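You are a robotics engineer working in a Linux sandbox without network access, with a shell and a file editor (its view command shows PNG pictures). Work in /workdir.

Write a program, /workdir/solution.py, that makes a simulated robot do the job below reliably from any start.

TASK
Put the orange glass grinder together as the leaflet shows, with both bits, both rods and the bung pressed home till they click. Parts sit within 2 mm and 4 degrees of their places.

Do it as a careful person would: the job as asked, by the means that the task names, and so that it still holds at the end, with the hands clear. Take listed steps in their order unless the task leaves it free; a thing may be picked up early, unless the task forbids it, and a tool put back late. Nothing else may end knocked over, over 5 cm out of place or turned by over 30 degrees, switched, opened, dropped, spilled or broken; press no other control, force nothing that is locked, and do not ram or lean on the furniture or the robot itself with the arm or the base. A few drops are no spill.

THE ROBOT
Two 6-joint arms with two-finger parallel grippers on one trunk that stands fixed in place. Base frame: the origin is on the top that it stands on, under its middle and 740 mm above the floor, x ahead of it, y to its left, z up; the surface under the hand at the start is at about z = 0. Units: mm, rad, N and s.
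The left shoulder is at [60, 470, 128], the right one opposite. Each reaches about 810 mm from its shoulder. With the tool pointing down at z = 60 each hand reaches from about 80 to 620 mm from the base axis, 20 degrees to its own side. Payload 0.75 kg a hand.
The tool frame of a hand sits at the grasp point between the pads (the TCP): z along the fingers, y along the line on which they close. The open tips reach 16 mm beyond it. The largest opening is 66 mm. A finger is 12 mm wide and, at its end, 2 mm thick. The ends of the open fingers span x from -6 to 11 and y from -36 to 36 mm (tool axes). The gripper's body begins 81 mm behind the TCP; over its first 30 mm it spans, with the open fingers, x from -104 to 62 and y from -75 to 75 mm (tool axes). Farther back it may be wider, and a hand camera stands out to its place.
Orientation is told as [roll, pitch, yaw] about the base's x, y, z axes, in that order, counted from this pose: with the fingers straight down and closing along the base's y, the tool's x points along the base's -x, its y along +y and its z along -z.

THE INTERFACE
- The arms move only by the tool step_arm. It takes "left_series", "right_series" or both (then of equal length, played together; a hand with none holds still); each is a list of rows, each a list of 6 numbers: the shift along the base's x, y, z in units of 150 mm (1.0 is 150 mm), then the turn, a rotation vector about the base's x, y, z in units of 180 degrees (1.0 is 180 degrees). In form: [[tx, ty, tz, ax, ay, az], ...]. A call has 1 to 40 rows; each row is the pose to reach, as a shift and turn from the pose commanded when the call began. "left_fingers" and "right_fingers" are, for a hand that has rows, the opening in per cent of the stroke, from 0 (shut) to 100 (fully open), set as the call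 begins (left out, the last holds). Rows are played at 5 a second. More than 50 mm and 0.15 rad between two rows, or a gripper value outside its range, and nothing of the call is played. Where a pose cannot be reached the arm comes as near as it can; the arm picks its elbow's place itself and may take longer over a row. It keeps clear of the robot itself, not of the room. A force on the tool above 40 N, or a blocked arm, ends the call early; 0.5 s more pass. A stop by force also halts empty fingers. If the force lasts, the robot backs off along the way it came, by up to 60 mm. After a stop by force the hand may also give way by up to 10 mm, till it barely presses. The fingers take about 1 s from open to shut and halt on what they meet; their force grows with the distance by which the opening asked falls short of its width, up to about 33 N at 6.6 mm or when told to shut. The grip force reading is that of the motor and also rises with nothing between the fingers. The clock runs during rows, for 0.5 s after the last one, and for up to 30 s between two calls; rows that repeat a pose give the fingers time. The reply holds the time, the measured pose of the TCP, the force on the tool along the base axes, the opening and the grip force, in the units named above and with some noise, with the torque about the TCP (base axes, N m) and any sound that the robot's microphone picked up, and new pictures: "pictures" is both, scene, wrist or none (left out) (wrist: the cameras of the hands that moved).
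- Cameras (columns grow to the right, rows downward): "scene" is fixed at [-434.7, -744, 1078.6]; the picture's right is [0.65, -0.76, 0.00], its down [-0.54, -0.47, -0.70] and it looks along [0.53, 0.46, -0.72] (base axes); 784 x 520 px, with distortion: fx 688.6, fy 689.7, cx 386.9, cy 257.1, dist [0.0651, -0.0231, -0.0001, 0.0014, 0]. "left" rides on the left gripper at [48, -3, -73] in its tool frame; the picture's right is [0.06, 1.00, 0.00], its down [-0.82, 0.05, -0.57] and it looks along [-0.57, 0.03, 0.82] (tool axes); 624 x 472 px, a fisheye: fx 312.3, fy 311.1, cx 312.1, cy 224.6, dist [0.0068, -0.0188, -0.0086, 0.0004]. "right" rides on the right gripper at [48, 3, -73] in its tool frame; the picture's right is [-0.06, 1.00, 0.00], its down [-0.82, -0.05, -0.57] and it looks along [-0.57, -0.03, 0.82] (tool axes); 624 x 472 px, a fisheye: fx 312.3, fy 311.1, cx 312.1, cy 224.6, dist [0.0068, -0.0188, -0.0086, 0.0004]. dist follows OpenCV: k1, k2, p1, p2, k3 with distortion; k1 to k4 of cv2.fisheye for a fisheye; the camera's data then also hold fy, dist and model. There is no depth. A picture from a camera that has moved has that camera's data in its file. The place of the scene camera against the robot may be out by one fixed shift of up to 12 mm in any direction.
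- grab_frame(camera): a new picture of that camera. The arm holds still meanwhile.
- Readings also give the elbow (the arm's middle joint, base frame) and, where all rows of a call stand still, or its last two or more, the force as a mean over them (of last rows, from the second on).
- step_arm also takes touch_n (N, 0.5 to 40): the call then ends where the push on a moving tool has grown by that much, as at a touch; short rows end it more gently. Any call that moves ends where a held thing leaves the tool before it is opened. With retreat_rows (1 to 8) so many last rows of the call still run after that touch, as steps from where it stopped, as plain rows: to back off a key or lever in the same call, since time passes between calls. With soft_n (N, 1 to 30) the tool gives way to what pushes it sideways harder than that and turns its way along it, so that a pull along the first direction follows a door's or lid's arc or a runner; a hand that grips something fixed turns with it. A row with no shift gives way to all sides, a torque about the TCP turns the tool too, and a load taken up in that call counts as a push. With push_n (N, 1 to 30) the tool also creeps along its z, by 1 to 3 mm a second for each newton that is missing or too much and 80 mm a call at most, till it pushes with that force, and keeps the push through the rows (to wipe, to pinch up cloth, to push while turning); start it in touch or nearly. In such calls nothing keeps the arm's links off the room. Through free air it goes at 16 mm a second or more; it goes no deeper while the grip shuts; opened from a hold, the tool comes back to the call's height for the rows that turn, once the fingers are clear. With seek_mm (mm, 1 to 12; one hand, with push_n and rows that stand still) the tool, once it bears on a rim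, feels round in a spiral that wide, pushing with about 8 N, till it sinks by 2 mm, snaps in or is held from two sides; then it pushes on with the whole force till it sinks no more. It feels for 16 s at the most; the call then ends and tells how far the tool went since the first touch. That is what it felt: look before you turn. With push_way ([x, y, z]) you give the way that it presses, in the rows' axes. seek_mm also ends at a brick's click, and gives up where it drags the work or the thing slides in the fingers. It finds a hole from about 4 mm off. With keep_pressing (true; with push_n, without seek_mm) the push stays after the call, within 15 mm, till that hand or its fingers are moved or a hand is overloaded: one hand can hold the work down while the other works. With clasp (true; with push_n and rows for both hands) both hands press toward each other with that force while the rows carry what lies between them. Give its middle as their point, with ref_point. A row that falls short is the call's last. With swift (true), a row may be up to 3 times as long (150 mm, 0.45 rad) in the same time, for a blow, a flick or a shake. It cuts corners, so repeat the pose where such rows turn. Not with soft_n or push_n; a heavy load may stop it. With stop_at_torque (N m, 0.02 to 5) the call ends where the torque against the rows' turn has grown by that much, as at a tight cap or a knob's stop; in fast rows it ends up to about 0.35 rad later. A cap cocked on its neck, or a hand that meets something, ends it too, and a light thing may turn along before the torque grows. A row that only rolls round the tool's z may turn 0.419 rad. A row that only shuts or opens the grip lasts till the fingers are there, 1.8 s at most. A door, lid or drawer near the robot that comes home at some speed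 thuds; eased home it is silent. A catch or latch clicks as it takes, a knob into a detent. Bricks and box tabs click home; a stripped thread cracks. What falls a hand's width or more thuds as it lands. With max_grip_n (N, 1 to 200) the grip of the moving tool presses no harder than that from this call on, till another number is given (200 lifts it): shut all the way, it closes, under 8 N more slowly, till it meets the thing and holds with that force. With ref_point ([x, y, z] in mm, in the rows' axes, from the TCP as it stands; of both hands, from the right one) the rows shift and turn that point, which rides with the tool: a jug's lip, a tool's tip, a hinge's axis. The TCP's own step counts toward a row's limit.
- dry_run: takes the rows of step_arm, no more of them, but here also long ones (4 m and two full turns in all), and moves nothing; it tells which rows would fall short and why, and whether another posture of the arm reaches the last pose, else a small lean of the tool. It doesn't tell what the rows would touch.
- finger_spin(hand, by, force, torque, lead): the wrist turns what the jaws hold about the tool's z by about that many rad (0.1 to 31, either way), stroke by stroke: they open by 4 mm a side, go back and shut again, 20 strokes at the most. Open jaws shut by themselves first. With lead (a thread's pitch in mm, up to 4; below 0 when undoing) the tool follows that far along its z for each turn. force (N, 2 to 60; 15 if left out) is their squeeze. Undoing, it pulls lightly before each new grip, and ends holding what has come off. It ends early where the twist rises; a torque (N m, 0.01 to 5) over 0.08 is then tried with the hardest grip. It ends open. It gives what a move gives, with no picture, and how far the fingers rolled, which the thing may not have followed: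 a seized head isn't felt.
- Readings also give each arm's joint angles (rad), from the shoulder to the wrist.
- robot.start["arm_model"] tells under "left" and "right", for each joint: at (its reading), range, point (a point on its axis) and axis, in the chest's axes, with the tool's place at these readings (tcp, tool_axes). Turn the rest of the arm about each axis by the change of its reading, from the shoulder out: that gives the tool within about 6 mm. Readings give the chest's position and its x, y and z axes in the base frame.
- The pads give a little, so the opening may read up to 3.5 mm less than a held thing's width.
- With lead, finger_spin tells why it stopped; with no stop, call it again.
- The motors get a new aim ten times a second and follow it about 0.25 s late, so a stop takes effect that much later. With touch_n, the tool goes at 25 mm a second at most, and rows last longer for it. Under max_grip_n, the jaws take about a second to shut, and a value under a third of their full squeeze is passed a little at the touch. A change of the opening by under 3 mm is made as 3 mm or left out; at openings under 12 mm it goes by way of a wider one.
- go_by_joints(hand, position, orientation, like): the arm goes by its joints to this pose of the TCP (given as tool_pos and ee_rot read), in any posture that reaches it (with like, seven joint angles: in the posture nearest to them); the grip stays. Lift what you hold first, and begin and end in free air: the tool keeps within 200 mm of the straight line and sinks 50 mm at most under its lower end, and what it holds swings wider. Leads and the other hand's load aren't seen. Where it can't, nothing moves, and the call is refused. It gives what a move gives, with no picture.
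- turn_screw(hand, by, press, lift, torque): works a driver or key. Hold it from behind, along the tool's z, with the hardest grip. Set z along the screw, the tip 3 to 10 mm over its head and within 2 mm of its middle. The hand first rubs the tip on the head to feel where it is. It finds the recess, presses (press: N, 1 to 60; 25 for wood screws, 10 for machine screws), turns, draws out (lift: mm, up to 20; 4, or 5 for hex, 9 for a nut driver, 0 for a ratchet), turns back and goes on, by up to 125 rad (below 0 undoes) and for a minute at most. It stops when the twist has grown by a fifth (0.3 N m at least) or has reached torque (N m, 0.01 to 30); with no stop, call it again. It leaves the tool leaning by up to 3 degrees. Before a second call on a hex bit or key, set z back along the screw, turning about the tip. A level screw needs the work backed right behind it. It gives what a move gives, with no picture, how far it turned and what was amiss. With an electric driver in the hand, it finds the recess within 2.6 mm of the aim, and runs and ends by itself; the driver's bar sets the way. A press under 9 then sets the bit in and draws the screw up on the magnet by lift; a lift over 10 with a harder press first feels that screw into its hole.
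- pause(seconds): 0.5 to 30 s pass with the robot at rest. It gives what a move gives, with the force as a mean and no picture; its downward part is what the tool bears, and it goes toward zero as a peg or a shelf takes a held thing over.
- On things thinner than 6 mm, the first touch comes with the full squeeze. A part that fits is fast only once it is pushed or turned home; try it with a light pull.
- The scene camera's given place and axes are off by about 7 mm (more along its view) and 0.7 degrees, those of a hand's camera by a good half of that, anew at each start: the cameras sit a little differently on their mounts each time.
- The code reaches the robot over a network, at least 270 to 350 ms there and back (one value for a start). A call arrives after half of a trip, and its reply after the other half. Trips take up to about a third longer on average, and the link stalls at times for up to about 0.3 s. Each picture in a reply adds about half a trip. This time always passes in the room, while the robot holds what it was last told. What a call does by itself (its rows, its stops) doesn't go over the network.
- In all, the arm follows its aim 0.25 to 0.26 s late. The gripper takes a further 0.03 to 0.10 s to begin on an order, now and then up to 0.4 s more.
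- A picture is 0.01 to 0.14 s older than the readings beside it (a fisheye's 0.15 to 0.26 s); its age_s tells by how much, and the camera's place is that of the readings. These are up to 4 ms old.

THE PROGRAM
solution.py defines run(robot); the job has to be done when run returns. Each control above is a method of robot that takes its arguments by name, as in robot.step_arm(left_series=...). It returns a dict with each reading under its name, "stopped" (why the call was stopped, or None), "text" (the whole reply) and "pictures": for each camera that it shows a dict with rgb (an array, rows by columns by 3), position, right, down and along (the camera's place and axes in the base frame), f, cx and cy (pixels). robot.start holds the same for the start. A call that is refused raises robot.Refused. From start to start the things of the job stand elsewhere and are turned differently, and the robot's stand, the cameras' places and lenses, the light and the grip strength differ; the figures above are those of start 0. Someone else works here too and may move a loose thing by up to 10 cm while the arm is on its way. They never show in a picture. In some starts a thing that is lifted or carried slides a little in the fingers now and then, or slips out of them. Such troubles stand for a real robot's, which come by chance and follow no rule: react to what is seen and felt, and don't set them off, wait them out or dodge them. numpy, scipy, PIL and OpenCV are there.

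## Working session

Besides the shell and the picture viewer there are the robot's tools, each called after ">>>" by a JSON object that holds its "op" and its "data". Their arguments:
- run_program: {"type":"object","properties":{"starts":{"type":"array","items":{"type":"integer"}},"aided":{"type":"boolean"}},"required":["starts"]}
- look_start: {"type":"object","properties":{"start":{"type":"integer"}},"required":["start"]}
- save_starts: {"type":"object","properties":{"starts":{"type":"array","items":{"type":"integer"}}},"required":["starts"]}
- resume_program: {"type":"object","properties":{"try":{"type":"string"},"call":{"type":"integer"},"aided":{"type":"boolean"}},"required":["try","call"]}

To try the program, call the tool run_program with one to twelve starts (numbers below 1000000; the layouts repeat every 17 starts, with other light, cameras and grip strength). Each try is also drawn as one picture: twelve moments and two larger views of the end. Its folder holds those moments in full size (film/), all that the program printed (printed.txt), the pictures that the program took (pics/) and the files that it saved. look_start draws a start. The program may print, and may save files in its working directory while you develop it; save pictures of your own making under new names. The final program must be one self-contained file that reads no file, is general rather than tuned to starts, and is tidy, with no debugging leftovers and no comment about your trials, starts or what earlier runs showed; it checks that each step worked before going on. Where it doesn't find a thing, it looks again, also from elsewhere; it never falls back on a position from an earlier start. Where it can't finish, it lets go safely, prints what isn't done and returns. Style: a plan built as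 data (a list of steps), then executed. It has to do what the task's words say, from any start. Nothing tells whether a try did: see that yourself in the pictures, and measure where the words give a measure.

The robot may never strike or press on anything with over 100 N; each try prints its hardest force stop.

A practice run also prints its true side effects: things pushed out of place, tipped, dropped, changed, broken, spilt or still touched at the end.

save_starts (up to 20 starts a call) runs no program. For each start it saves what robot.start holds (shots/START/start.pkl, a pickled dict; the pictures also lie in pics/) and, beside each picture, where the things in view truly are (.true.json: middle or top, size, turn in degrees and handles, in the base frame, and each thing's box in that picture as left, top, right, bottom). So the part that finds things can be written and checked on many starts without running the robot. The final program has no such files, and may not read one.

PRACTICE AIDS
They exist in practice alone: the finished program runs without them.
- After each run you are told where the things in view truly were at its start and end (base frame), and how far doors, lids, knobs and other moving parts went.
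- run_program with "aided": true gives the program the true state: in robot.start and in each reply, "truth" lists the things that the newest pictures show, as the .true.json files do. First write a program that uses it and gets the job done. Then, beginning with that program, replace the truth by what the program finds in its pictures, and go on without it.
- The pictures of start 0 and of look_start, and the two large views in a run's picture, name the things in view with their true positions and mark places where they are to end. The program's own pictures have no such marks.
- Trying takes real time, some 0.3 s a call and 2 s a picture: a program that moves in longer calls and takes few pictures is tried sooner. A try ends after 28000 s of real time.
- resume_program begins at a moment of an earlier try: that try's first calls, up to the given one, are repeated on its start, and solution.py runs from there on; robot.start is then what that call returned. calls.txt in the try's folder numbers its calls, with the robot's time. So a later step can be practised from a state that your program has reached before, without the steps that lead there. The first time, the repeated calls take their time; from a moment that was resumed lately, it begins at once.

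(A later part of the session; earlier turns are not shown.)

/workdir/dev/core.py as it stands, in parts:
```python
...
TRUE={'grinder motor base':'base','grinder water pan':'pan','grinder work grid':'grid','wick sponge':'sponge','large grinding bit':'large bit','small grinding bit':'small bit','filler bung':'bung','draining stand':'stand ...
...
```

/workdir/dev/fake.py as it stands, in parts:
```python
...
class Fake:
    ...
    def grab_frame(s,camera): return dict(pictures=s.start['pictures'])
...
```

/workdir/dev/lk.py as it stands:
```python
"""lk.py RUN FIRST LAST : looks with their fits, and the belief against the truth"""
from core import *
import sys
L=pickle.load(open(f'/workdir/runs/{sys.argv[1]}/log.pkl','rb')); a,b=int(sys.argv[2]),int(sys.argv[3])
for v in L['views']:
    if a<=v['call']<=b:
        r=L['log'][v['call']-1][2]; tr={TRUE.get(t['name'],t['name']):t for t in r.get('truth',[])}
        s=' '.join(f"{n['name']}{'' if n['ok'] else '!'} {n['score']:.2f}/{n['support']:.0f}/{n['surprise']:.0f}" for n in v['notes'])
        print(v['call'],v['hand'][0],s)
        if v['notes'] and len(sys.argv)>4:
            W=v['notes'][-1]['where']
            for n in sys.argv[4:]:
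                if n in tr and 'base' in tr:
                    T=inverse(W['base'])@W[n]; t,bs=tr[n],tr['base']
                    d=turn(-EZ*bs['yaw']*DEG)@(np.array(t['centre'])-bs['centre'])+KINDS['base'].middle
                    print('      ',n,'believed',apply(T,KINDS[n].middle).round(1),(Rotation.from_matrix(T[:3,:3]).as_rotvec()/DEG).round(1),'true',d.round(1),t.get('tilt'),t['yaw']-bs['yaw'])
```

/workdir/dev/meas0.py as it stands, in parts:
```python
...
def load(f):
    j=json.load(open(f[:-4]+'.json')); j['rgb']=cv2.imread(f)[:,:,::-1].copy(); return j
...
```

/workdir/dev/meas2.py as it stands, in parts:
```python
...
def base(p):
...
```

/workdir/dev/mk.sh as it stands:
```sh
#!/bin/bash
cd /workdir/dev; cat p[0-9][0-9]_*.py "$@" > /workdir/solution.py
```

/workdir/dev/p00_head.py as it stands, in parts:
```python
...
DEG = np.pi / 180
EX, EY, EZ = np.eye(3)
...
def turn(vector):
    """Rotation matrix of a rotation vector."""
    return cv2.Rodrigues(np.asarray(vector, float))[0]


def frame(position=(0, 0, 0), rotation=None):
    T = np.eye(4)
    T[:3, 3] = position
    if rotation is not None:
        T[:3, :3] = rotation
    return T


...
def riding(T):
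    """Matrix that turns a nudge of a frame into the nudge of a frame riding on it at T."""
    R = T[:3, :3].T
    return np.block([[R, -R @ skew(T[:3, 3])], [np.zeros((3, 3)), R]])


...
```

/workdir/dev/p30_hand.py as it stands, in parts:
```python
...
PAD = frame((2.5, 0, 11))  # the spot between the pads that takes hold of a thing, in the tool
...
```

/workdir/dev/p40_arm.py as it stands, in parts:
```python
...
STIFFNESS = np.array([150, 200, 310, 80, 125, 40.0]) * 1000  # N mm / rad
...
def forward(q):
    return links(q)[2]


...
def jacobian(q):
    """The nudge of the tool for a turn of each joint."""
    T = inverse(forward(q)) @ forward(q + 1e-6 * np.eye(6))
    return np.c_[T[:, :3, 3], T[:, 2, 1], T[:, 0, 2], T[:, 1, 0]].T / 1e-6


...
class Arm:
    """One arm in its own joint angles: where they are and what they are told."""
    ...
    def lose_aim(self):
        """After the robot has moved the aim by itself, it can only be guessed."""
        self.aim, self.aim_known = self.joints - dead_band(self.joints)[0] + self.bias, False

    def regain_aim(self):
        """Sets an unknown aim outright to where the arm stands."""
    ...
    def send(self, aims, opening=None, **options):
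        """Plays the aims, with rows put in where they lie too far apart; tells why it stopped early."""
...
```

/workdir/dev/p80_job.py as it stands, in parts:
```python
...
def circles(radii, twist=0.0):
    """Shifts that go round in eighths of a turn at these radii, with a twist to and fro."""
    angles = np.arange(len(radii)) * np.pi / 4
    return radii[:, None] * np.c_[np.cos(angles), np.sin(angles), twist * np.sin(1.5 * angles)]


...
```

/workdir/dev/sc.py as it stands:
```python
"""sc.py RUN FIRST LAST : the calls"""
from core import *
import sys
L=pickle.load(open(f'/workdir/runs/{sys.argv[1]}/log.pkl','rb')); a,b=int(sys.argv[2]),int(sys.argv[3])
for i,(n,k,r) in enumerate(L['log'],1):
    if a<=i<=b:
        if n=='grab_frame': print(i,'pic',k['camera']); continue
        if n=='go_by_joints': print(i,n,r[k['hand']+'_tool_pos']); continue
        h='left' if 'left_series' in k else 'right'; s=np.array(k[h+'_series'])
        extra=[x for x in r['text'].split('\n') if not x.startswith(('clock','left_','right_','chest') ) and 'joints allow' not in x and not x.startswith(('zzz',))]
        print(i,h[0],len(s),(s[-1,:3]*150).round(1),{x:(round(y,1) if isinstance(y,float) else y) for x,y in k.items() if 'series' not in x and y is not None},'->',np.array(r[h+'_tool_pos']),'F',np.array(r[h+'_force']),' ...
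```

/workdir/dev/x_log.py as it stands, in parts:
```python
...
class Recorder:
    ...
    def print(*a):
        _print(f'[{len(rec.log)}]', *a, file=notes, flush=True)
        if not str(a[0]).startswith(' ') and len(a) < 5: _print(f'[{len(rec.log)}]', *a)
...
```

```bash
cd /workdir/dev; export OMP_NUM_THREADS=1; python - <<'E'
from core import *
L=pickle.load(open('/workdir/runs/024_start10/log.pkl','rb'))
last=None
for i,(n,k,r) in enumerate(L['log'],1):
    if 715<i<1030 and r.get('truth'):
        s=[(t['name'][:5],t['centre'],t.get('tilt')) for t in r['truth'] if 'bit' in t['name']]
        if s!=last and not 737<i<762: print(i,s, 'SNAP' if 'snap' in r['text'] else '')
        last=s
for c in (832,833,834): print(c,L['log'][c-1][2]['text'][:900], {k:v for k,v in L['log'][c-1][2].items() if k not in('text','truth','pictures') and not k.startswith(('left','right','chest'))})
E
awk '/large bit (left|right)/{p=1} /first rod (left|right)/{p=0} p' ../runs/024_start10/notes.txt | cut -c1-140
```

```text
716 [('large', [262.0, -37.0, 135.0], 0), ('small', [359.0, -269.0, 15.0], 0)] 
717 [('large', [262.0, -37.0, 133.0], 1), ('small', [359.0, -269.0, 15.0], 0)] 
718 [('large', [262.0, -37.0, 131.0], 0), ('small', [359.0, -269.0, 15.0], 0)] 
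719 [('large', [262.0, -37.0, 130.0], 0), ('small', [359.0, -269.0, 15.0], 0)] 
720 [('large', [262.0, -37.0, 123.0], 0), ('small', [359.0, -269.0, 15.0], 0)] 
721 [('large', [262.0, -37.0, 120.0], 1), ('small', [359.0, -269.0, 15.0], 0)] 
722 [('large', [262.0, -37.0, 114.0], 1), ('small', [359.0, -269.0, 15.0], 0)] 
723 [('large', [262.0, -37.0, 112.0], 1), ('small', [359.0, -269.0, 15.0], 0)] 
728 [('large', [262.0, -37.0, 111.0], 1), ('small', [359.0, -269.0, 15.0], 0)] 
732 [('large', [262.0, -37.0, 110.0], 0), ('small', [359.0, -269.0, 15.0], 0)] 
734 [('large', [262.0, -38.0, 105.0], 1), ('small', [359.0, -269.0, 15.0], 0)] SNAP
762 [('large', [262.0, -38.0, 105.0], 1), ('small', [262.0, -36.0, 185.0], 1)] 
763 [('large', [262.0, -38.0, 105.0], 1), ('small', [263.0, -36.0, 168.0], 0)] 
765 [('large', [262.0, -38.0, 105.0], 1), ('small', [263.0, -36.0, 149.0], 0)] 
767 [('large', [262.0, -38.0, 105.0], 1), ('small', [262.0, -37.0, 145.0], 1)] 
768 [('large', [262.0, -38.0, 105.0], 1), ('small', [262.0, -37.0, 144.0], 1)] 
769 [('large', [262.0, -38.0, 105.0], 1), ('small', [263.0, -37.0, 142.0], 1)] 
770 [('large', [262.0, -38.0, 105.0], 1), ('small', [263.0, -36.0, 142.0], 1)] 
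771 [('large', [262.0, -38.0, 105.0], 1), ('small', [262.0, -37.0, 139.0], 4)] 
772 [('large', [262.0, -38.0, 105.0], 1), ('small', [262.0, -37.0, 137.0], 4)] 
773 [('large', [262.0, -38.0, 105.0], 1), ('small', [263.0, -36.0, 137.0], 6)] 
776 [('large', [262.0, -38.0, 105.0], 1), ('small', [263.0, -36.0, 132.0], 10)] SNAP
778 [('large', [262.0, -38.0, 105.0], 1), ('small', [263.0, -36.0, 132.0], 8)] 
825 [('large', [262.0, -38.0, 105.0], 1), ('small', [263.0, -36.0, 132.0], 7)] 
828 [('large', [262.0, -38.0, 105.0], 0), ('small', [263.0, -36.0, 132.0], 7)] 
838 [('large', [262.0, -38.0, 105.0], 0), ('small', [262.0, -36.0, 132.0], 7)] 
846 [('large', [262.0, -38.0, 105.0], 0), ('small', [262.0, -36.0, 132.0], 6)] 
850 [('large', [262.0, -38.0, 105.0], 0), ('small', [262.0, -37.0, 132.0], 6)] 
877 [('large', [256.0, -38.0, 111.0], 3), ('small', [256.0, -38.0, 137.0], 3)] 
878 [('large', [257.0, -36.0, 109.0], 2), ('small', [257.0, -37.0, 136.0], 3)] 
879 [('large', [257.0, -31.0, 105.0], 0), ('small', [257.0, -30.0, 132.0], 5)] 
993 [('large', [257.0, -31.0, 105.0], 0), ('small', [257.0, -30.0, 132.0], 4)] 
832 clock: 1553.9
left_tool_pos: [345.1, 10.5, 101.6]
left_ee_rot: [0.016, -0.255, -0.953]
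left_force: [6.1, -8.2, 15.9]
left_moment: [0.16, 0.17, 0.02]
left_grip_width: 8.8
left_finger_force: 33.2
left_joint angles: [1.028, 0.51, 0.0, 1.283, -0.04, 1.098, 0.091]
left_elbow: [161.9, 299.9, 360.9]
right_tool_pos: [287.2, -472.0, 325.2]
right_ee_rot: [-0.002, -0.016, -0.002]
right_force: [0.8, 0.3, -0.1]
right_moment: [-0.03, 0.0, -0.04]
right_grip_width: 29.3
right_finger_force: 0.1
right_joint angles: [-0.007, -0.393, 0.0, 1.635, -0.002, 1.883, -0.007]
right_elbow: [-0.0, -469.9, 428.2]
left joints allow a turn about the tool's z of: [3.142, -2.967]
chest position: [0.1, -0.1, 127.8]
chest axes: [[1.0, 0.0, 0.0002], [0.0, 1.0, 0.0], [-0.0002, 0.0, 1.0]] {'stopped': None, 'clock': 1553.9}
833 taken {'stopped': None, 'taken': ''}
834 clock: 1558.1
left_tool_pos: [344.7, 10.8, 100.5]
left_ee_rot: [0.016, -0.253, -0.953]
left_force: [-3.3, 5.5, 12.0]
left_moment: [-0.37, -0.21, -0.02]
left_grip_width: 8.8
left_finger_force: 33.1
left_joint angles: [1.03, 0.51, 0.0, 1.285, -0.04, 1.096, 0.093]
left_elbow: [161.9, 299.9, 360.9]
right_tool_pos: [287.1, -472.0, 325.3]
right_ee_rot: [-0.002, -0.016, -0.002]
right_force: [0.1, 0.0, 0.6]
right_moment: [0.02, 0.02, -0.04]
right_grip_width: 29.3
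right_finger_force: 0.1
right_joint angles: [-0.007, -0.393, 0.0, 1.635, -0.002, 1.883, -0.007]
right_elbow: [-0.0, -469.9, 428.2]
left joints allow a turn about the tool's z of: [3.142, -2.967]
chest position: [0.1, -0.1, 127.8]
chest axes: [[1.0, 0.0, 0.0002], [0.0, 1.0, 0.0], [-0.0002, 0.0, 1.0]] {'stopped': None, 'clock': 1558.1}
[681] large bit right -0.23 tilt -15 at [ 0.  0. 13.] False
[687]    close right [24.54  1.24  3.33  0.65]
[699]    grasp [ 0.52 -0.62  0.78]
[709]       only ['stand', 'grid', 'large bit']
[709]    close large bit [15.62  1.69  0.1   0.34]
[713]       only ['stand', 'grid', 'large bit']
[715]    rim 30.5 [0.42 0.94 0.31]
[719]       only ['stand', 'grid', 'large bit']
[725]       only ['stand', 'grid', 'large bit']
[725]    felt [0.1 7.9 0.9] [ 0.8 -1.7 11.1] seen [0.3 7.5 0.3] 
[726]    push 4 [0.2 0.2] 7.5 -> [0.3 7.6 0.4] [-2.  -3.4 -1.9]
[727]       only ['stand', 'grid', 'large bit']
[728]    push 8 [0.2 0.2] 7.5 -> [0.6 6.8 0.5] [ 1.7  3.  10.6]
[729]       only ['stand', 'grid', 'large bit']
[730]    push 12 [0.2 0.3] 6.8 -> [0.5 6.6 0.8] [ 0.8  2.9 12.6]
[731]       only ['stand', 'grid', 'large bit']
[732]    push 16 [0.2 0.3] 6.5 -> [0.6 5.9 0.9] [-0.3 -3.9 10.2]
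[733]       only ['stand', 'grid', 'large bit']
[734]    push 20 [0.3 0.3] 5.8 -> [ 1.1 -1.3  1.4] [-0.2 -0.2 10.8]
[735]    felt [ 1.1 -1.3  1.4] [-0.2 -0.2 10.8] seen [ 1.2 -1.2  1.4] CLICK
[739] small bit right -0.09 tilt -7 at [ 0.  0. 10.] False
[745]    close right [19.26  1.14 -0.45  0.36]
[756]    grasp [ 0.4  -0.87  0.5 ]
[766]    close small bit [19.66  1.29  0.37  0.34]
[771]    rim 8.2 [0.31 1.41 0.12]
[775]    felt [0.4 7.3 0.2] [ 1.9  4.6 11.7] seen [1.2 8.8 3.6] 
[775]    seek 3
[777]    felt [0.1 1.4 2.1] [3.2 4.  6.6] seen [0.1 1.4 2.1] CLICK
```

```bash
cd /workdir/dev; export OMP_NUM_THREADS=1; cat > an_end.py <<'E'
"""an_end.py RUNPREFIX... : the true end state of each part, and its tilt when it snapped"""
from core import *
import glob,sys
for d in sorted(sum((glob.glob(f'/workdir/runs/{p}*') for p in sys.argv[1:]),[])):
    L=pickle.load(open(d+'/log.pkl','rb'))
    tr=[r['truth'] for n,k,r in L['log'] if r.get('truth')]
    end=tr[-1]; base=[t for t in end if 'base' in t['name']][0]
    out=[]
    for t in end:
        if not any(x in t['name'] for x in ('base','leaflet','stand')):
            c=turn(-EZ*base['yaw']*DEG)@(np.array(t['centre'])-base['centre'])
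            out.append(f"{TRUE.get(t['name'],t['name']).split()[-2 if 'bit' in t['name'] else -1][:5]} {t['centre'][2]:.0f}/{t['tilt']}")
    sn=[[t['tilt'] for t in r['truth'] if 'small' in t['name']] for n,k,r in L['log'] if 'snap' in r.get('text','') and r.get('truth')]
    print(d[14:],len(L['log']),' '.join(out),'small at snaps',sum(sn,[]))
E
python an_end.py 019 020 021 024
```

```text
019_start15 621 pan 85/0 grid 103/0 spong 99/0 shiel 133/0 large 105/0 small 131/1 bung 101/1 rod 96/0 rod 96/0 small at snaps [0, 0, 2, 2, 1]
019_start2 536 pan 85/0 grid 103/0 spong 99/0 shiel 133/0 large 105/0 small 131/1 bung 101/0 rod 96/0 rod 96/0 small at snaps [0, 0, 1, 1, 1]
019_start6 969 pan 85/0 grid 103/0 spong 99/0 shiel 133/0 large 105/0 small 131/6 bung 101/0 rod 96/0 rod 96/0 small at snaps [0, 0, 8, 6, 6]
020_start0 705 pan 85/0 grid 103/0 spong 99/0 shiel 133/0 large 105/0 small 132/3 bung 101/0 rod 96/0 rod 96/0 small at snaps [0, 0, 4, 4, 3]
020_start1 550 pan 85/0 grid 103/0 spong 99/0 shiel 133/0 large 105/0 small 131/3 bung 101/0 rod 96/0 rod 96/0 small at snaps [0, 0, 4, 3, 3]
020_start3 534 pan 85/0 grid 103/0 spong 99/0 shiel 133/0 large 105/0 small 131/1 bung 101/2 rod 96/0 rod 96/0 small at snaps [0, 0, 1, 1, 1]
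020_start4 625 pan 85/0 grid 103/0 spong 99/0 shiel 133/0 large 105/0 small 131/3 bung 101/1 rod 96/0 rod 96/0 small at snaps [0, 0, 3, 3, 3]
020_start5 583 pan 85/0 grid 103/0 spong 99/0 shiel 133/0 large 105/0 small 131/5 bung 101/1 rod 96/0 rod 96/0 small at snaps [0, 0, 7, 6, 5]
020_start7 740 pan 85/0 grid 103/0 spong 99/0 shiel 133/0 large 105/0 small 131/1 bung 101/0 rod 96/0 rod 96/0 small at snaps [0, 0, 2, 2, 2]
020_start8 682 pan 85/0 grid 103/0 spong 99/0 shiel 133/0 large 105/0 small 131/3 bung 101/0 rod 96/0 rod 96/0 small at snaps [0, 0, 5, 4, 3]
021_start10 671 pan 85/0 grid 103/0 spong 99/0 shiel 133/0 large 105/0 small 131/1 bung 101/0 rod 96/0 rod 96/0 small at snaps [0, 0, 2, 2, 2]
021_start11 524 pan 85/0 grid 103/0 spong 99/0 shiel 133/0 large 105/0 small 131/3 bung 101/1 rod 96/0 rod 96/0 small at snaps [0, 0, 4, 4, 3]
021_start12 493 pan 85/0 grid 103/0 spong 99/0 shiel 133/0 large 105/0 small 131/4 bung 101/0 rod 96/0 rod 96/0 small at snaps [0, 0, 5, 4, 4]
021_start13 411 pan 85/0 grid 103/0 spong 99/0 shiel 69/0 large 105/1 small 15/0 bung 101/1 rod 42/0 rod 42/0 small at snaps [0, 0]
021_start14 727 pan 85/0 grid 103/0 spong 99/0 shiel 133/0 large 105/0 small 132/7 bung 101/2 rod 96/0 rod 96/0 small at snaps [0, 0, 9, 8, 8]
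021_start16 427 pan 85/0 grid 103/0 spong 99/0 shiel 69/0 large 105/1 small 15/0 bung 101/3 rod 42/0 rod 42/0 small at snaps [0, 0]
021_start9 598 pan 85/0 grid 103/0 spong 99/0 shiel 133/0 large 105/0 small 131/5 bung 101/0 rod 96/0 rod 96/0 small at snaps [0, 0, 4, 6, 6]
024_start10 1024 pan 85/0 grid 103/0 spong 99/0 shiel 69/0 large 105/0 small 132/4 rod 38/0 rod 96/0 small at snaps [0, 0, 10]
024_start13 568 pan 85/0 grid 103/0 spong 99/0 shiel 133/0 large 105/0 small 131/4 bung 101/0 rod 96/0 rod 96/0 small at snaps [0, 0, 5, 4, 4]
024_start14 194 pan 85/0 grid 103/0 spong 23/0 shiel 69/0 large 11/0 small 15/0 bung 11/90 rod 42/0 rod 42/0 small at snaps []
024_start16 614 pan 85/0 grid 103/0 spong 99/0 shiel 133/0 large 105/0 small 132/3 bung 102/6 rod 96/0 rod 96/0 small at snaps [0, 0, 3, 3, 3]
024_start4 585 pan 85/0 grid 103/0 spong 99/0 shiel 133/0 large 105/0 small 131/4 bung 101/2 rod 96/0 rod 96/0 small at snaps [0, 0, 5, 5, 4]
024_start9 584 pan 85/0 grid 103/0 spong 99/0 shiel 133/0 large 105/0 small 131/1 bung 101/4 rod 96/0 rod 96/0 small at snaps [0, 0, 2, 2, 1]
```

```bash
cd /workdir/dev; cat > x_level.py <<'E'

def run(robot):
    hand = "right"
    arm = Arm(robot, hand)
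    def tell(tag):
        tr = arm.reply.get("truth") or robot.grab_frame(camera=hand)["truth"]
        print(tag, [(t["centre"], t["tilt"]) for t in tr if "small" in t["name"] or "base" in t["name"]], arm.force, arm.reply[hand + "_tool_pos"], flush=True)
    def steps(shifts, push):
        T = forward(arm.joints) @ PAD
        rates = np.kron(np.eye(2), T[:3, :3]) @ riding(PAD) @ jacobian(arm.joints)
        fine = [0, 3, 4, 5]; weights = np.array([1, 1, 0.3, 30, 30, 10])
        steer = np.zeros((6, 6)); steer[fine] = np.linalg.pinv(weights[:, None] * rates[:, fine], rcond=0.005) * weights
        return shifts @ steer[:, [0, 1, 5]].T - push * rates[2] / STIFFNESS
    robot.grab_frame(camera=hand)
    tell("start")
    arm.lose_aim(); arm.regain_aim(); tell("eased")
    for i in range(5):
        arm.send(arm.aim + steps(circles(np.r_[np.full(8, 1.3), 0, 0]), 5)); tell(f"push {5*i+5}")
    for r in (2, 3, 4):
        arm.send(arm.aim + steps(circles(np.r_[np.linspace(r, 0, 24), 0]), 0)); tell(f"rock {r}")
    arm.lose_aim(); arm.regain_aim(); tell("eased")
    arm.send(arm.aim + np.zeros((6, 6)), opening=30); tell("open")
    arm.send(arm.aim + np.zeros((20, 6))); tell("wait")
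E
./mk.sh x_level.py
```

```text
(no output)
```

>>> {"op": "resume_program", "data": {"try": "024_start10", "call": 776, "aided": true}}

```text
start 10: the program ran to its end; ended at 1498 s after 13 calls; force stops 0; side effects: none; picture: runs/025_start10/film.png
truly, at the start (base frame, mm): grinder motor base middle [260.0, -42.0, 63.0], turned -20.0 degrees; grinder water pan middle [160.0, 191.0, 13.0], turned 35.0 degrees; grinder work grid middle [214.0, -266.0, 12.0], turned 16.0 degrees; wick sponge middle [70.0, -316.0, 23.0], turned -84.0 degrees; splash shield middle [394.0, 350.0, 69.0], turned -100.0 degrees; large grinding bit middle [304.0, -456.0, 11.0], turned 119.0 degrees; small grinding bit middle [359.0, -269.0, 15.0], turned 83.0 degrees; filler bung middle [469.0, 298.0, 10.0], turned 17.0 degrees; shield rod middle [372.0, 232.0, 42.0], turned -100.0 degrees; shield rod middle [364.0, 182.0, 42.0], turned -100.0 degrees; draining stand middle [380.0, 271.0, 16.0], turned -100.0 degrees; grinder leaflet middle [608.0, -200.0, 133.0], turned -83.0 degrees
truly, at the end (base frame, mm): grinder motor base middle [260.0, -42.0, 63.0], turned -21.0 degrees; grinder water pan middle [255.0, -56.0, 85.0], turned -21.0 degrees; grinder work grid middle [255.0, -55.0, 103.0], turned -21.0 degrees; wick sponge middle [268.0, -19.0, 99.0], turned 159.0 degrees; splash shield middle [394.0, 350.0, 69.0], turned -100.0 degrees; large grinding bit middle [262.0, -38.0, 105.0], turned -130.0 degrees; small grinding bit middle [262.0, -37.0, 131.0], turned 113.0 degrees; filler bung middle [274.0, -105.0, 101.0], turned -143.0 degrees; shield rod middle [372.0, 232.0, 42.0], turned -100.0 degrees; shield rod middle [364.0, 182.0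, 42.0], turned -100.0 degrees; draining stand middle [380.0, 271.0, 16.0], turned -100.0 degrees; grinder leaflet middle [608.0, -200.0, 133.0], turned -83.0 degrees
start [([260.0, -42.0, 63.0], 0), ([263.0, -36.0, 132.0], 10)] [2.2 3.9 6.2] [262.2, -40.1, 136.4]
eased [([260.0, -42.0, 63.0], 0), ([263.0, -36.0, 132.0], 10)] [-1.1 -1.1 -2. ] [262.2, -40.1, 136.4]
push 5 [([260.0, -42.0, 63.0], 0), ([263.0, -36.0, 132.0], 10)] [-1.  -1.7  0.2] [262.2, -40.2, 136.4]
push 10 [([260.0, -42.0, 63.0], 0), ([263.0, -36.0, 132.0], 10)] [-1.2 -2.1  7. ] [262.2, -40.2, 136.3]
push 15 [([260.0, -42.0, 63.0], 0), ([262.0, -37.0, 131.0], 6)] [-3.3 -5.6  8.2] [262.2, -40.6, 135.3]
push 20 [([260.0, -42.0, 63.0], 0), ([262.0, -37.0, 131.0], 4)] [ 0.1  1.5 16.1] [262.0, -40.8, 134.8]
push 25 [([260.0, -42.0, 63.0], 0), ([262.0, -37.0, 131.0], 2)] [ 0.8  4.3 24. ] [261.7, -40.9, 133.9]
rock 2 [([260.0, -42.0, 63.0], 0), ([262.0, -37.0, 131.0], 2)] [ 0.5  2.8 22.6] [261.6, -40.9, 133.8]
rock 3 [([260.0, -42.0, 63.0], 0), ([262.0, -37.0, 131.0], 2)] [ 1.1  1.4 22.8] [261.6, -40.9, 133.8]
rock 4 [([260.0, -42.0, 63.0], 0), ([262.0, -37.0, 131.0], 2)] [ 2.6  5.4 24.5] [261.7, -40.9, 133.7]
eased [([260.0, -42.0, 63.0], 0), ([262.0, -37.0, 131.0], 2)] [-1.  -3.8 -3.7] [261.7, -40.8, 133.9]
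open [([260.0, -42.0, 63.0], 0), ([262.0, -37.0, 131.0], 2)] [ 0.9 -0.6  0.3] [262.1, -41.0, 133.9]
wait [([260.0, -42.0, 63.0], 0), ([262.0, -37.0, 131.0], 2)] [0.3 0.5 1.5] [262.0, -40.9, 133.8]
```

```bash
cd /workdir/dev; export OMP_NUM_THREADS=1; for r in 024_start16 024_start9; do awk '/ bung (left|right)/{p=1} / sponge (left|right)/{p=0} p' ../runs/$r/notes.txt | cut -c1-140; done; python lk.py 024_start16 205 250 bung | cut -c1-150
```

```text
[202] bung right 0.02 tilt -15 at [ 0.  0. 16.] False
[208]    close right [14.81  1.02  1.65  0.4 ]
[216]    grasp [0.54 0.96 0.06]
[226]    close bung [14.46  0.22  1.06  0.23]
[234]    rim 7 [0.31 1.79 0.39]
[239]    felt [1.2 5.4 0.3] [-0.5  0.7 10.5] seen [0.4 5.6 0.3] 
[239]    seek 3
[242]    felt [4.4 1.4 2.2] [ 0.4 -1.5  1.9] seen [3.5 1.1 2. ] 
[243]    push 4 [-0.7 -2. ] 0.6 -> [2.7 1.  1.9] [-0.2 -1.7  1.9]
[245]    push 8 [-0.7 -2. ] 0.7 -> [1.2 1.1 1.8] [ 0.9  5.1 10.4]
[247]    push 12 [-0.5 -2. ] 1.9 -> [ 1.4  4.6 11.1] [ 1.2  5.8 11.5]
[248]    felt [ 1.4  4.6 11.1] [ 1.2  5.8 11.5] seen [ 1.4  4.6 11.1] CLICK
[168] bung left 0.33 tilt -22 at [ 0.  0. 16.] False
[174]    close left [12.57  0.42 -0.67  0.39]
[182]    grasp [ 0.24 -0.64  0.46]
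[192]    close bung [14.15  0.63 -1.66  0.37]
[196]    rim 7 [0.44 3.05 0.58]
[201]    felt [1.2 4.5 0.3] [  4.5 -12.6  11.8] seen [0.6 5.3 0.2] 
[201]    seek 3
[203]    felt [5.1 1.  2.8] [-3.6  8.9 -2.1] seen [4.8 1.2 2.7] CLICK
206 r bung 0.80/68/1
       bung believed [-73.7 189.8   9.6] [-0.2 -0.  87.6] true [-74.  189.6  11.8] 0 187.0
208 r bung 0.78/70/1
       bung believed [-73.7 189.8   9.6] [-0.3 -0.  87.6] true [-74.  189.6  11.8] 0 187.0
214 r bung 0.73/66/1
       bung believed [-73.7 189.8   9.6] [-0.3 -0.  87.6] true [-74.  189.6  11.8] 0 187.0
219 r stand 0.74/70/0 bung 0.57/34/4
       bung believed [-73.  188.4  52.9] [-0.8  0.1 87.7] true [-73.  188.6  55.8] 1 187.0
221 r stand 0.83/34/2 base 0.58/100/0 grid 0.85/356/7 bung 0.56/33/3
       bung believed [ 35.5 -54.5 146. ] [ -0.4  -0.4 104.9] true [ 35.3 -54.6 147.8] 0 204.0
222 r stand 0.83/34/2 base 0.58/103/0 grid 0.85/354/6 bung 0.56/33/2
       bung believed [ 35.4 -54.6 145.8] [ -0.5  -0.6 104.9] true [ 35.3 -54.6 147.8] 0 204.0
224 r stand 0.82/33/1 base 0.62/86/3 grid 0.86/317/1 bung 0.61/36/1
       bung believed [ 34.9 -53.4 133. ] [ -0.1  -0.2 105. ] true [ 35.3 -53.6 135.8] 0 204.0
226 r stand 0.83/28/1 base 0.57/80/14 grid 0.82/291/7 bung 0.67/38/9
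       bung believed [ 35.1 -54.1 119.6] [ -0.1  -0.1 105.2] true [ 36.3 -53.7 121.8] 1 204.0
230 r stand 0.81/25/2 base 0.54/78/15 grid 0.79/267/4 bung 0.69/40/4
       bung believed [ 34.6 -54.9 111.8] [ -0.1  -0.  104.7] true [ 35.3 -54.6 113.8] 1 204.0
239 r stand 0.80/22/1 base 0.55/65/6 grid 0.79/248/23 bung 0.69/40/2
       bung believed [ 34.4 -54.  106.2] [  0.1   0.  104.7] true [ 35.3 -53.6 107.8] 1 204.0
242 r stand 0.76/17/0 base 0.50/59/5 grid 0.78/244/15 bung 0.43/25/2
       bung believed [ 31.4 -53.2 101.4] [  1.9   0.8 104.8] true [ 33.4 -53.5 103.8] 11 202.0
244 r stand 0.79/17/1 base 0.51/60/6 grid 0.80/244/2 bung 0.49/27/3
       bung believed [ 31.8 -53.4 101.5] [ -1.8  -0.4 104.7] true [ 34.3 -53.5 103.8] 11 202.0
246 r stand 0.79/17/1 base 0.53/62/5 grid 0.80/238/6 bung 0.78/39/21
       bung believed [ 33.5 -53.9 102.5] [-12.3  -4.3 104.5] true [ 35.3 -54.6 103.8] 10 202.0
```

```bash
cd /workdir/dev; export OMP_NUM_THREADS=1; awk '/second rod (left|right)/{p=1} / shield (left|right)/{p=0} p' ../runs/024_start9/notes.txt | cut -c1-140
```

```text
[415] second rod left -0.27 tilt -15 at [ 0.  0. 33.] False
[421]    close left [26.18  1.8   0.28  0.28]
[429]    grasp [0.12 0.11 0.59]
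[439]    close second rod [22.81  1.11  4.59  0.73]
[453]    rim 14 [0.26 2.04 1.13]
[459]    felt [ 2.2 15.5  2.2] [ 4.9 -7.9  3.2] seen [ 2.3 15.5  2.3] 
[459]    seek 3
[462]    felt [ 5.6 11.6  5.4] [ 8.5 -8.3 15.8] seen [ 5.5 11.5  5.4] 
[462] second rod: it went askew
[472]    close second rod [25.75  1.46  0.53  0.38]
[478]    rim 14 [0.08 2.44 0.37]
[485]    felt [ 0.1 13.   1. ] [ 10.3 -12.9   6.4] seen [ 0.5 13.1  1.2] 
[485]    seek 3
[488]    felt [ 0.6 12.8  3. ] [ 4.7 -4.  18.9] seen [ 0.4 12.9  3.1] 
[488]    seek 4
[491]    felt [1.2 9.1 5.2] [-0.9 -0.9 -1.1] seen [0.6 9.  5.8] 
[492]    push 4 [ 1.7 -2. ] 7.9 -> [0.6 9.1 5.8] [ 1.1 -1.2  6.8]
[494]    push 8 [ 1.7 -2. ] 8.1 -> [0.7 9.2 6.1] [ 0.1 -1.6 12.8]
[496]    push 12 [ 1.5 -2. ] 8.0 -> [0.8 9.  6.1] [-9.3  8.7 10.4]
[498]    push 16 [ 1.3 -2. ] 7.8 -> [0.7 8.8 6.1] [-7.7  8.3 17.4]
[500]    push 20 [ 1.4 -2. ] 7.6 -> [0.9 8.6 6.5] [-15.4  17.   18. ]
[502]    push 24 [ 1.3 -2. ] 7.3 -> [1.1 8.2 6.6] [-13.4  14.1  25.7]
[504]    push 28 [ 1.2 -2. ] 6.8 -> [1.  7.6 6.4] [ 0.4 -1.1  0.3]
[506]    felt [1.  7.6 6.4] [ 0.4 -1.1  0.3] seen [1.  9.  9.1] 
[506]    seek 5
[509]    felt [ 1.3  9.5 11.6] [-21.4  19.2  12.7] seen [0.6 9.7 9.1] 
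[510]    push 4 [ 1.7 -2. ] 8.0 -> [0.4 9.6 9.3] [ 3.5 -7.2 10.3]
[512]    push 8 [ 1.9 -2. ] 7.8 -> [0.6 9.6 9.7] [-2.8  2.4  9.4]
[514]    push 12 [ 1.9 -2. ] 7.8 -> [0.6 9.3 9.4] [-4.   1.9 15.7]
[516]    push 16 [ 1.9 -2. ] 7.6 -> [0.7 9.1 9.3] [-6.1  4.1 21.3]
[518]    push 20 [ 1.8 -2. ] 7.2 -> [1.1 8.1 9.1] [-5.1  3.  27.7]
[520]    push 24 [ 1.6 -2. ] 6.4 -> [1.1 6.7 8.7] [-15.3  16.1  24.6]
[522]    push 28 [ 1.6 -2. ] 5.3 -> [2.5 4.1 8.1] [-3.9  4.5 -1.3]
[523]    felt [2.5 4.1 8.1] [-3.9  4.5 -1.3] seen [2.4 4.2 8.1] CLICK
```

```bash
cd /workdir/runs; for part in bung "small bit" "large bit" "rod"; do echo "=== $part"; for r in 019_* 020_* 021_* 024_*; do awk -v P="$part" -v R=$r '/^\[[0-9]+\] [a-z ]+ (left|right) -?[0-9]/{cur=$0; on=(index($0,P)>0)} on&&/ rim /{rim=$0; f=1; sub(/.*rim [0-9.]+ /,"",rim)} on&&/felt/&&f{s=$0; sub(/.*seen/,"",s); printf "%s %s;", rim, s; f=0}' $r/notes.txt; done | tr -s ' ' | tr ';' '\n' | sed 's/\[[^]]*\] *\[/[/' | paste -sd' ' | fold -w 200; done
```

```text
=== bung
[0.1 5.4 1.1]  [0.3 3.3 0.5]  [ 2.3 -0.8 1. ] CLICK [0.3 5.9 0.6]  [0.5 4. 0.6]  [0.2 6.1 0.7]  [0.5 4. 0.4]  [0.1 6.6 1.5]  [0.2 6. 0.4]  [0.3 5.3 0.5]  [0.3 8.5 1.8]  [0.3 5.3 0.4]  [0.1 6.2 0.7]  [
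0.2 5.9 0.2]  [0.3 5.1 1.1]  [0.2 5.6 0.6]  [0.3 6.2 1.7]  [0.1 5.6 0.9]  [0.4 5.6 0.3]  [0.1 6.4 0.8]  [0.6 5.3 0.2] 
=== small bit
[0.3 8.4 0.9]  [ 0.5 -2.8 1.4] CLICK [0.3 1.5 1.6] CLICK [0.3 7.9 3.4]  [ 2.5 11.8 2.9]  [0.8 6.8 0.5]  [0.1 8.3 9.8]  [0.1 7.1 0.5]  [0.3 9.4 4.4]  [0.3 8.2 0.4]  [0.4 8. 0.4]  [0.3 6.5 0.2]  [ 0.3 1
1.1 1.5]  [0.5 8. 1.1]  [1.4 5.7 0.4]  [0.1 7.6 1. ]  [ 1.3 10. 2.9]  [0.4 7.9 0.6]  [1. 8. 1.4]  [0.5 7.9 4. ]  [1.2 8.8 3.6]  [ 0.6 11.2 1.5]  [0.4 7.8 0.1]  [0.4 7.9 0.5]  [0.3 8.8 1.3] 
=== large bit
[0.3 8.1 2. ]  [0.4 0.9 1.7] CLICK [0.4 0.1 1.3] CLICK [0.2 6.8 0.7]  [0.3 8.5 0.3]  [0.2 8.8 1.7]  [0.3 7.7 0.6]  [ 0.2 31.5 0.3]  [0. 6.8 0.3]  [ 0.3 15.4 1. ]  [0.1 8.5 0. ]  [0.3 9.7 1.5]  [0.1 6.
4 0.2]  [ 0.4 33.1 0.9]  [0.2 6.5 0.5]  [ 0.4 31.3 0.5]  [0.6 8.5 0.4]  [0.3 7.5 0.3]  [0.4 8.9 1.9]  [0.3 7.2 0.1]  [0.4 6.5 0.4]  [0.4 6.5 0.2] 
=== rod
[0.4 2.3 3. ]  [ 0.3 13.9 0.3]  [ 0.3 13.6 1.3]  [1. 2.9 3.5]  [0.8 3.6 0.9]  [0.4 1.1 0.7] CLICK [0.6 1.6 0.4]  [0.8 3.3 3.3]  [0.6 1.5 0.4]  [ 1.2 13.4 0.2]  [0.3 2.4 1.1]  [0.4 2.7 0.4]  [ 0.7 14.1
 0.5]  [ 0.6 13.2 0.9]  [ 0.3 13.8 0.4]  [ 0.5 14.5 0.1]  [ 1.3 14.4 1.4]  [1.2 2.7 3.6]  [0.8 2.9 2.6]  [0.5 2.6 2. ]  [ 0.5 13.8 0.3]  [0.4 2.2 2.4]  [ 2. 15.1 0.4]  [0.9 3.4 2.9]  [ 1.1 13.6 2.2]  
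[ 2.3 14.2 0.8]  [0.1 2.7 0.2]  [ 0.3 14.4 1.5]  [0.4 2.6 0.4]  [0.9 2.1 0.2]  [ 0.3 13.7 0.4]  [0.3 2.1 0.6]  [1.1 2.7 3.5]  [0.1 2.3 0.2]  [ 0.4 14.3 1.1]  [0.3 2.9 1.2]  [0.5 2.7 3.2]  [ 0.5 14.5 3
.2]  [ 0.2 13.4 1.2]  [0.6 2.1 0.2]  [0.7 2.6 0.2]  [ 1.1 13.2 0.4]  [ 2.3 15.5 2.3]  [ 0.5 13.1 1.2] 
```

```bash
cd /workdir/dev; export OMP_NUM_THREADS=1; python sc.py 024_start9 450 459 | cut -c1-130; python sc.py 024_start9 477 485 | cut -c1-130; cat > x_level.py <<'E'

def run(robot):
    hand = "left"
    arm = Arm(robot, hand)
    def tell(tag):
        tr = arm.reply.get("truth") or robot.grab_frame(camera=hand)["truth"]
        print(tag, [(t["centre"], t["tilt"]) for t in tr if "rod" in t["name"]], arm.force, arm.reply[hand + "_tool_pos"], np.round(arm.reply[hand + "_ee_rot"], 3), "snap" in arm.reply.get("text", ""), flush=True)
    def steps(shifts, drop=0, push=0):
        TIP = PAD @ frame((0, 0, 30))
        T = forward(arm.joints) @ TIP
        rates = np.kron(np.eye(2), T[:3, :3]) @ riding(TIP) @ jacobian(arm.joints)
        fine = [0, 3, 4, 5]; weights = np.array([1, 1, 0.3, 30, 30, 10])
        steer = np.zeros((6, 6)); steer[fine] = np.linalg.pinv(weights[:, None] * rates[:, fine], rcond=0.005) * weights
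        return shifts @ steer[:, [0, 1, 5]].T + np.linalg.solve(rates, -drop * np.eye(6)[2]) - push * rates[2] / STIFFNESS
    robot.grab_frame(camera=hand)
    tell("start")
    for r in (1.5, 2, 2.5, 3, 3.5, 4, 5):
        arm.send(arm.aim + steps(circles(np.r_[np.full(9, r), 0, 0]))); tell(f"stir {r}")
    for i in range(4):
        arm.send(arm.aim + steps(circles(np.r_[np.full(8, 1.3), 0, 0]), 2.5)); tell(f"drop")
E
./mk.sh x_level.py
```

```text
450 l 2 [-0.4 -0.8  0.1] {} -> [413.8  16.5 115. ] F [ 2.6 -1.7 -0.4] w 8.6 29.8 
451 l 2 [-0.4 -0.8  0.1] {} -> [413.   15.8 115.2] F [ 1.  -0.2 -3.2] w 8.6 30.1 
452 l 2 [ 0.2 -0.3  0.1] {} -> [413.   15.7 115.6] F [ 1.2 -0.5 -1.8] w 8.6 30.0 
453 l 2 [ 0.3 -0.2  0.1] {} -> [413.2  15.5 115.9] F [ 0.1 -1.  -3.2] w 8.6 30.6 
454 l 2 [ 0.4  0.  -2.4] {} -> [413.2  15.4 116.3] F [-2.2  3.3 -2.7] w 8.6 29.7 
455 l 2 [ 0.4  0.1 -2.5] {} -> [413.8  13.6 114.9] F [ 6.3 -9.3  5.6] w 8.6 30.6 
456 l 2 [ 0.   1.6 -2.9] {} -> [413.6  13.7 114.9] F [  8.6 -13.7   6.8] w 8.6 30.4 
457 l 2 [ 0.   1.6 -2.9] {} -> [413.6  13.9 114.9] F [ 4.9 -7.9  3.2] w 8.6 30.2 
458 go_by_joints [413.5, 14.1, 114.9]
459 pic left
477 l 2 [ 0.1 -0.1 -1.6] {} -> [413.7  18.2 114.6] F [ 12.3 -15.2   2.2] w 8.6 29.8 
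478 l 2 [ 0.1  0.  -1.9] {} -> [413.6  18.1 112.7] F [ 12.6 -15.4   2.9] w 8.6 30.8 
479 l 2 [ 0.2  0.1 -2.5] {} -> [413.5  18.2 110.5] F [ 11.8 -15.7   2.8] w 8.6 30.1 
480 l 2 [ 0.2  0.1 -2.5] {} -> [413.5  18.1 109.1] F [ 11.7 -15.3   3.3] w 8.6 30.1 
481 l 2 [ 0.2  0.2 -2.5] {} -> [413.4  18.2 109. ] F [ 11.7 -14.8   4. ] w 8.6 29.9 
482 l 2 [ 0.2  0.2 -2.5] {} -> [413.3  18.3 109. ] F [ 11.2 -13.3   6. ] w 8.6 29.5 
483 l 2 [ 0.2  0.2 -2.5] {} -> [413.2  18.4 109. ] F [ 10.3 -12.9   6.4] w 8.6 30.1 
484 go_by_joints [413.2, 18.4, 109.1]
485 pic left
```

>>> {"op": "resume_program", "data": {"try": "024_start9", "call": 457, "aided": true}}

```text
start 9: the program ran to its end; ended at 873 s after 12 calls; force stops 0; side effects: gr rod0 is still touched; picture: runs/026_start9/film.png
truly, at the start (base frame, mm): grinder motor base middle [343.0, -50.0, 63.0], turned -83.0 degrees; grinder water pan middle [229.0, 180.0, 13.0], turned -39.0 degrees; grinder work grid middle [281.0, -254.0, 12.0], turned -76.0 degrees; wick sponge middle [472.0, -182.0, 23.0], turned 41.0 degrees; splash shield middle [432.0, 352.0, 69.0], turned -92.0 degrees; large grinding bit middle [226.0, -361.0, 11.0], turned -9.0 degrees; small grinding bit middle [119.0, -243.0, 15.0], turned -85.0 degrees; filler bung middle [368.0, 389.0, 10.0], turned -51.0 degrees; shield rod middle [428.0, 232.0, 42.0], turned -92.0 degrees; shield rod middle [426.0, 182.0, 42.0], turned -92.0 degrees; draining stand middle [429.0, 272.0, 16.0], turned -92.0 degrees; grinder leaflet middle [654.0, -215.0, 133.0], turned -90.0 degrees
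truly, at the end (base frame, mm): grinder motor base middle [343.0, -50.0, 63.0], turned -83.0 degrees; grinder water pan middle [328.0, -52.0, 85.0], turned -82.0 degrees; grinder work grid middle [329.0, -52.0, 103.0], turned -82.0 degrees; wick sponge middle [366.0, -46.0, 99.0], turned 98.0 degrees; splash shield middle [431.0, 353.0, 69.0], turned -92.0 degrees; large grinding bit middle [348.0, -50.0, 105.0], turned 31.0 degrees; small grinding bit middle [348.0, -50.0, 131.0], turned -93.0 degrees; filler bung middle [294.0, -94.0, 101.0], turned -137.0 degrees; shield rod middle [413.0, 19.0, 101.0], turned -145.0 degrees; shield rod middle [427.0, -101.0, 96.0], turned 140.0 degrees; draining stand middle [428.0, 273.0, 16.0], turned -92.0 degrees; grinder leaflet middle [654.0, -215.0, 133.0], turned -90.0 degrees
start [([413.0, 17.0, 109.0], 1), ([427.0, -101.0, 96.0], 0)] [ 4.7 -6.8  2.7] [413.4, 13.9, 115.0] [ 0.101 -0.265 -1.023] False
stir 1.5 [([413.0, 19.0, 109.0], 3), ([427.0, -101.0, 96.0], 0)] [ 4.5 -6.6  2.1] [413.3, 16.5, 114.2] [ 0.101 -0.256 -1.023] False
stir 2 [([413.0, 19.0, 108.0], 3), ([427.0, -101.0, 96.0], 0)] [-0.8  0.   1.3] [413.1, 16.4, 114.0] [ 0.107 -0.257 -1.026] False
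stir 2.5 [([413.0, 19.0, 109.0], 2), ([427.0, -101.0, 96.0], 0)] [ 4.  -6.2  2.5] [413.2, 16.3, 114.1] [ 0.107 -0.259 -1.03 ] False
stir 3 [([413.0, 19.0, 108.0], 2), ([427.0, -101.0, 96.0], 0)] [-1.1  1.2  0.6] [413.2, 16.5, 114.0] [ 0.103 -0.257 -1.025] False
stir 3.5 [([414.0, 19.0, 108.0], 0), ([427.0, -101.0, 96.0], 0)] [-1.   1.  -0.3] [413.7, 16.5, 113.9] [ 0.106 -0.26  -1.026] False
stir 4 [([414.0, 19.0, 109.0], 3), ([427.0, -101.0, 96.0], 0)] [ 5.1 -8.1  4.1] [413.6, 16.2, 114.3] [ 0.101 -0.262 -1.026] False
stir 5 [([414.0, 19.0, 109.0], 1), ([427.0, -101.0, 96.0], 0)] [-0.3  1.8 -0.4] [414.5, 16.3, 114.3] [ 0.102 -0.262 -1.03 ] False
drop [([413.0, 19.0, 107.0], 0), ([427.0, -101.0, 96.0], 0)] [ 5.6 -7.9  3.4] [413.5, 16.2, 112.1] [ 0.106 -0.26  -1.024] False
drop [([413.0, 19.0, 105.0], 1), ([427.0, -101.0, 96.0], 0)] [ 3.6 -4.7  2.5] [412.7, 16.3, 109.9] [ 0.106 -0.258 -1.028] False
drop [([413.0, 19.0, 103.0], 1), ([427.0, -101.0, 96.0], 0)] [ 3.6 -5.9  3.5] [413.1, 16.1, 108.5] [ 0.105 -0.262 -1.028] False
drop [([413.0, 19.0, 101.0], 1), ([427.0, -101.0, 96.0], 0)] [-5.1  6.4 -2.4] [413.2, 16.2, 106.8] [ 0.105 -0.262 -1.028] False
```

>>> {"op": "resume_program", "data": {"try": "024_start9", "call": 483, "aided": true}}

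```text
start 9: the program ran to its end; ended at 929 s after 12 calls; force stops 0; side effects: gr rod0 is still touched; picture: runs/027_start9/film.png
truly, at the start (base frame, mm): grinder motor base middle [343.0, -50.0, 63.0], turned -83.0 degrees; grinder water pan middle [229.0, 180.0, 13.0], turned -39.0 degrees; grinder work grid middle [281.0, -254.0, 12.0], turned -76.0 degrees; wick sponge middle [472.0, -182.0, 23.0], turned 41.0 degrees; splash shield middle [432.0, 352.0, 69.0], turned -92.0 degrees; large grinding bit middle [226.0, -361.0, 11.0], turned -9.0 degrees; small grinding bit middle [119.0, -243.0, 15.0], turned -85.0 degrees; filler bung middle [368.0, 389.0, 10.0], turned -51.0 degrees; shield rod middle [428.0, 232.0, 42.0], turned -92.0 degrees; shield rod middle [426.0, 182.0, 42.0], turned -92.0 degrees; draining stand middle [429.0, 272.0, 16.0], turned -92.0 degrees; grinder leaflet middle [654.0, -215.0, 133.0], turned -90.0 degrees
truly, at the end (base frame, mm): grinder motor base middle [343.0, -50.0, 63.0], turned -83.0 degrees; grinder water pan middle [328.0, -52.0, 85.0], turned -82.0 degrees; grinder work grid middle [329.0, -52.0, 103.0], turned -82.0 degrees; wick sponge middle [366.0, -46.0, 99.0], turned 98.0 degrees; splash shield middle [431.0, 353.0, 69.0], turned -92.0 degrees; large grinding bit middle [348.0, -50.0, 105.0], turned 31.0 degrees; small grinding bit middle [348.0, -50.0, 131.0], turned -93.0 degrees; filler bung middle [294.0, -94.0, 101.0], turned -137.0 degrees; shield rod middle [413.0, 22.0, 109.0], turned -162.0 degrees; shield rod middle [427.0, -101.0, 96.0], turned 140.0 degrees; draining stand middle [428.0, 273.0, 16.0], turned -92.0 degrees; grinder leaflet middle [654.0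, -215.0, 133.0], turned -90.0 degrees
start [([412.0, 22.0, 109.0], 8), ([427.0, -101.0, 96.0], 0)] [  9.5 -12.    6.1] [413.1, 18.4, 109.1] [ 0.1   -0.107 -1.533] False
stir 1.5 [([413.0, 21.0, 109.0], 9), ([427.0, -101.0, 96.0], 0)] [ 1.1 -2.  -1.4] [413.6, 17.9, 109.3] [ 0.103 -0.112 -1.534] False
stir 2 [([413.0, 22.0, 109.0], 9), ([427.0, -101.0, 96.0], 0)] [ 1.1 -0.9 -2.1] [413.7, 18.5, 109.4] [ 0.101 -0.108 -1.534] False
stir 2.5 [([413.0, 22.0, 110.0], 9), ([427.0, -101.0, 96.0], 0)] [ 0.2  0.9 -2.4] [414.3, 18.1, 110.4] [ 0.104 -0.112 -1.532] False
stir 3 [([413.0, 22.0, 110.0], 9), ([427.0, -101.0, 96.0], 0)] [ 2.6 -2.7 -0.7] [414.5, 18.7, 110.3] [ 0.101 -0.11  -1.532] False
stir 3.5 [([414.0, 22.0, 109.0], 9), ([427.0, -101.0, 96.0], 0)] [ 3.7 -2.8 -1. ] [415.0, 18.3, 110.0] [ 0.105 -0.112 -1.531] False
stir 4 [([414.0, 22.0, 110.0], 9), ([427.0, -101.0, 96.0], 0)] [ 1.6 -0.9  0.2] [414.9, 18.4, 110.3] [ 0.106 -0.112 -1.531] False
stir 5 [([415.0, 21.0, 110.0], 9), ([427.0, -101.0, 96.0], 0)] [ 5.5 -8.5  1.1] [416.0, 17.8, 110.9] [ 0.108 -0.119 -1.536] False
drop [([413.0, 22.0, 109.0], 9), ([427.0, -101.0, 96.0], 0)] [ 7.4 -9.3  5.6] [414.2, 18.5, 109.2] [ 0.103 -0.112 -1.536] False
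drop [([413.0, 22.0, 109.0], 9), ([427.0, -101.0, 96.0], 0)] [-2.5  3.4 -1.9] [414.3, 18.3, 109.3] [ 0.105 -0.115 -1.529] False
drop [([413.0, 22.0, 109.0], 9), ([427.0, -101.0, 96.0], 0)] [-0.6  0.4  1.9] [414.2, 18.3, 109.3] [ 0.106 -0.117 -1.531] False
drop [([413.0, 22.0, 109.0], 9), ([427.0, -101.0, 96.0], 0)] [ 6.1 -8.4 11.7] [414.2, 18.2, 109.2] [ 0.108 -0.121 -1.531] False
```

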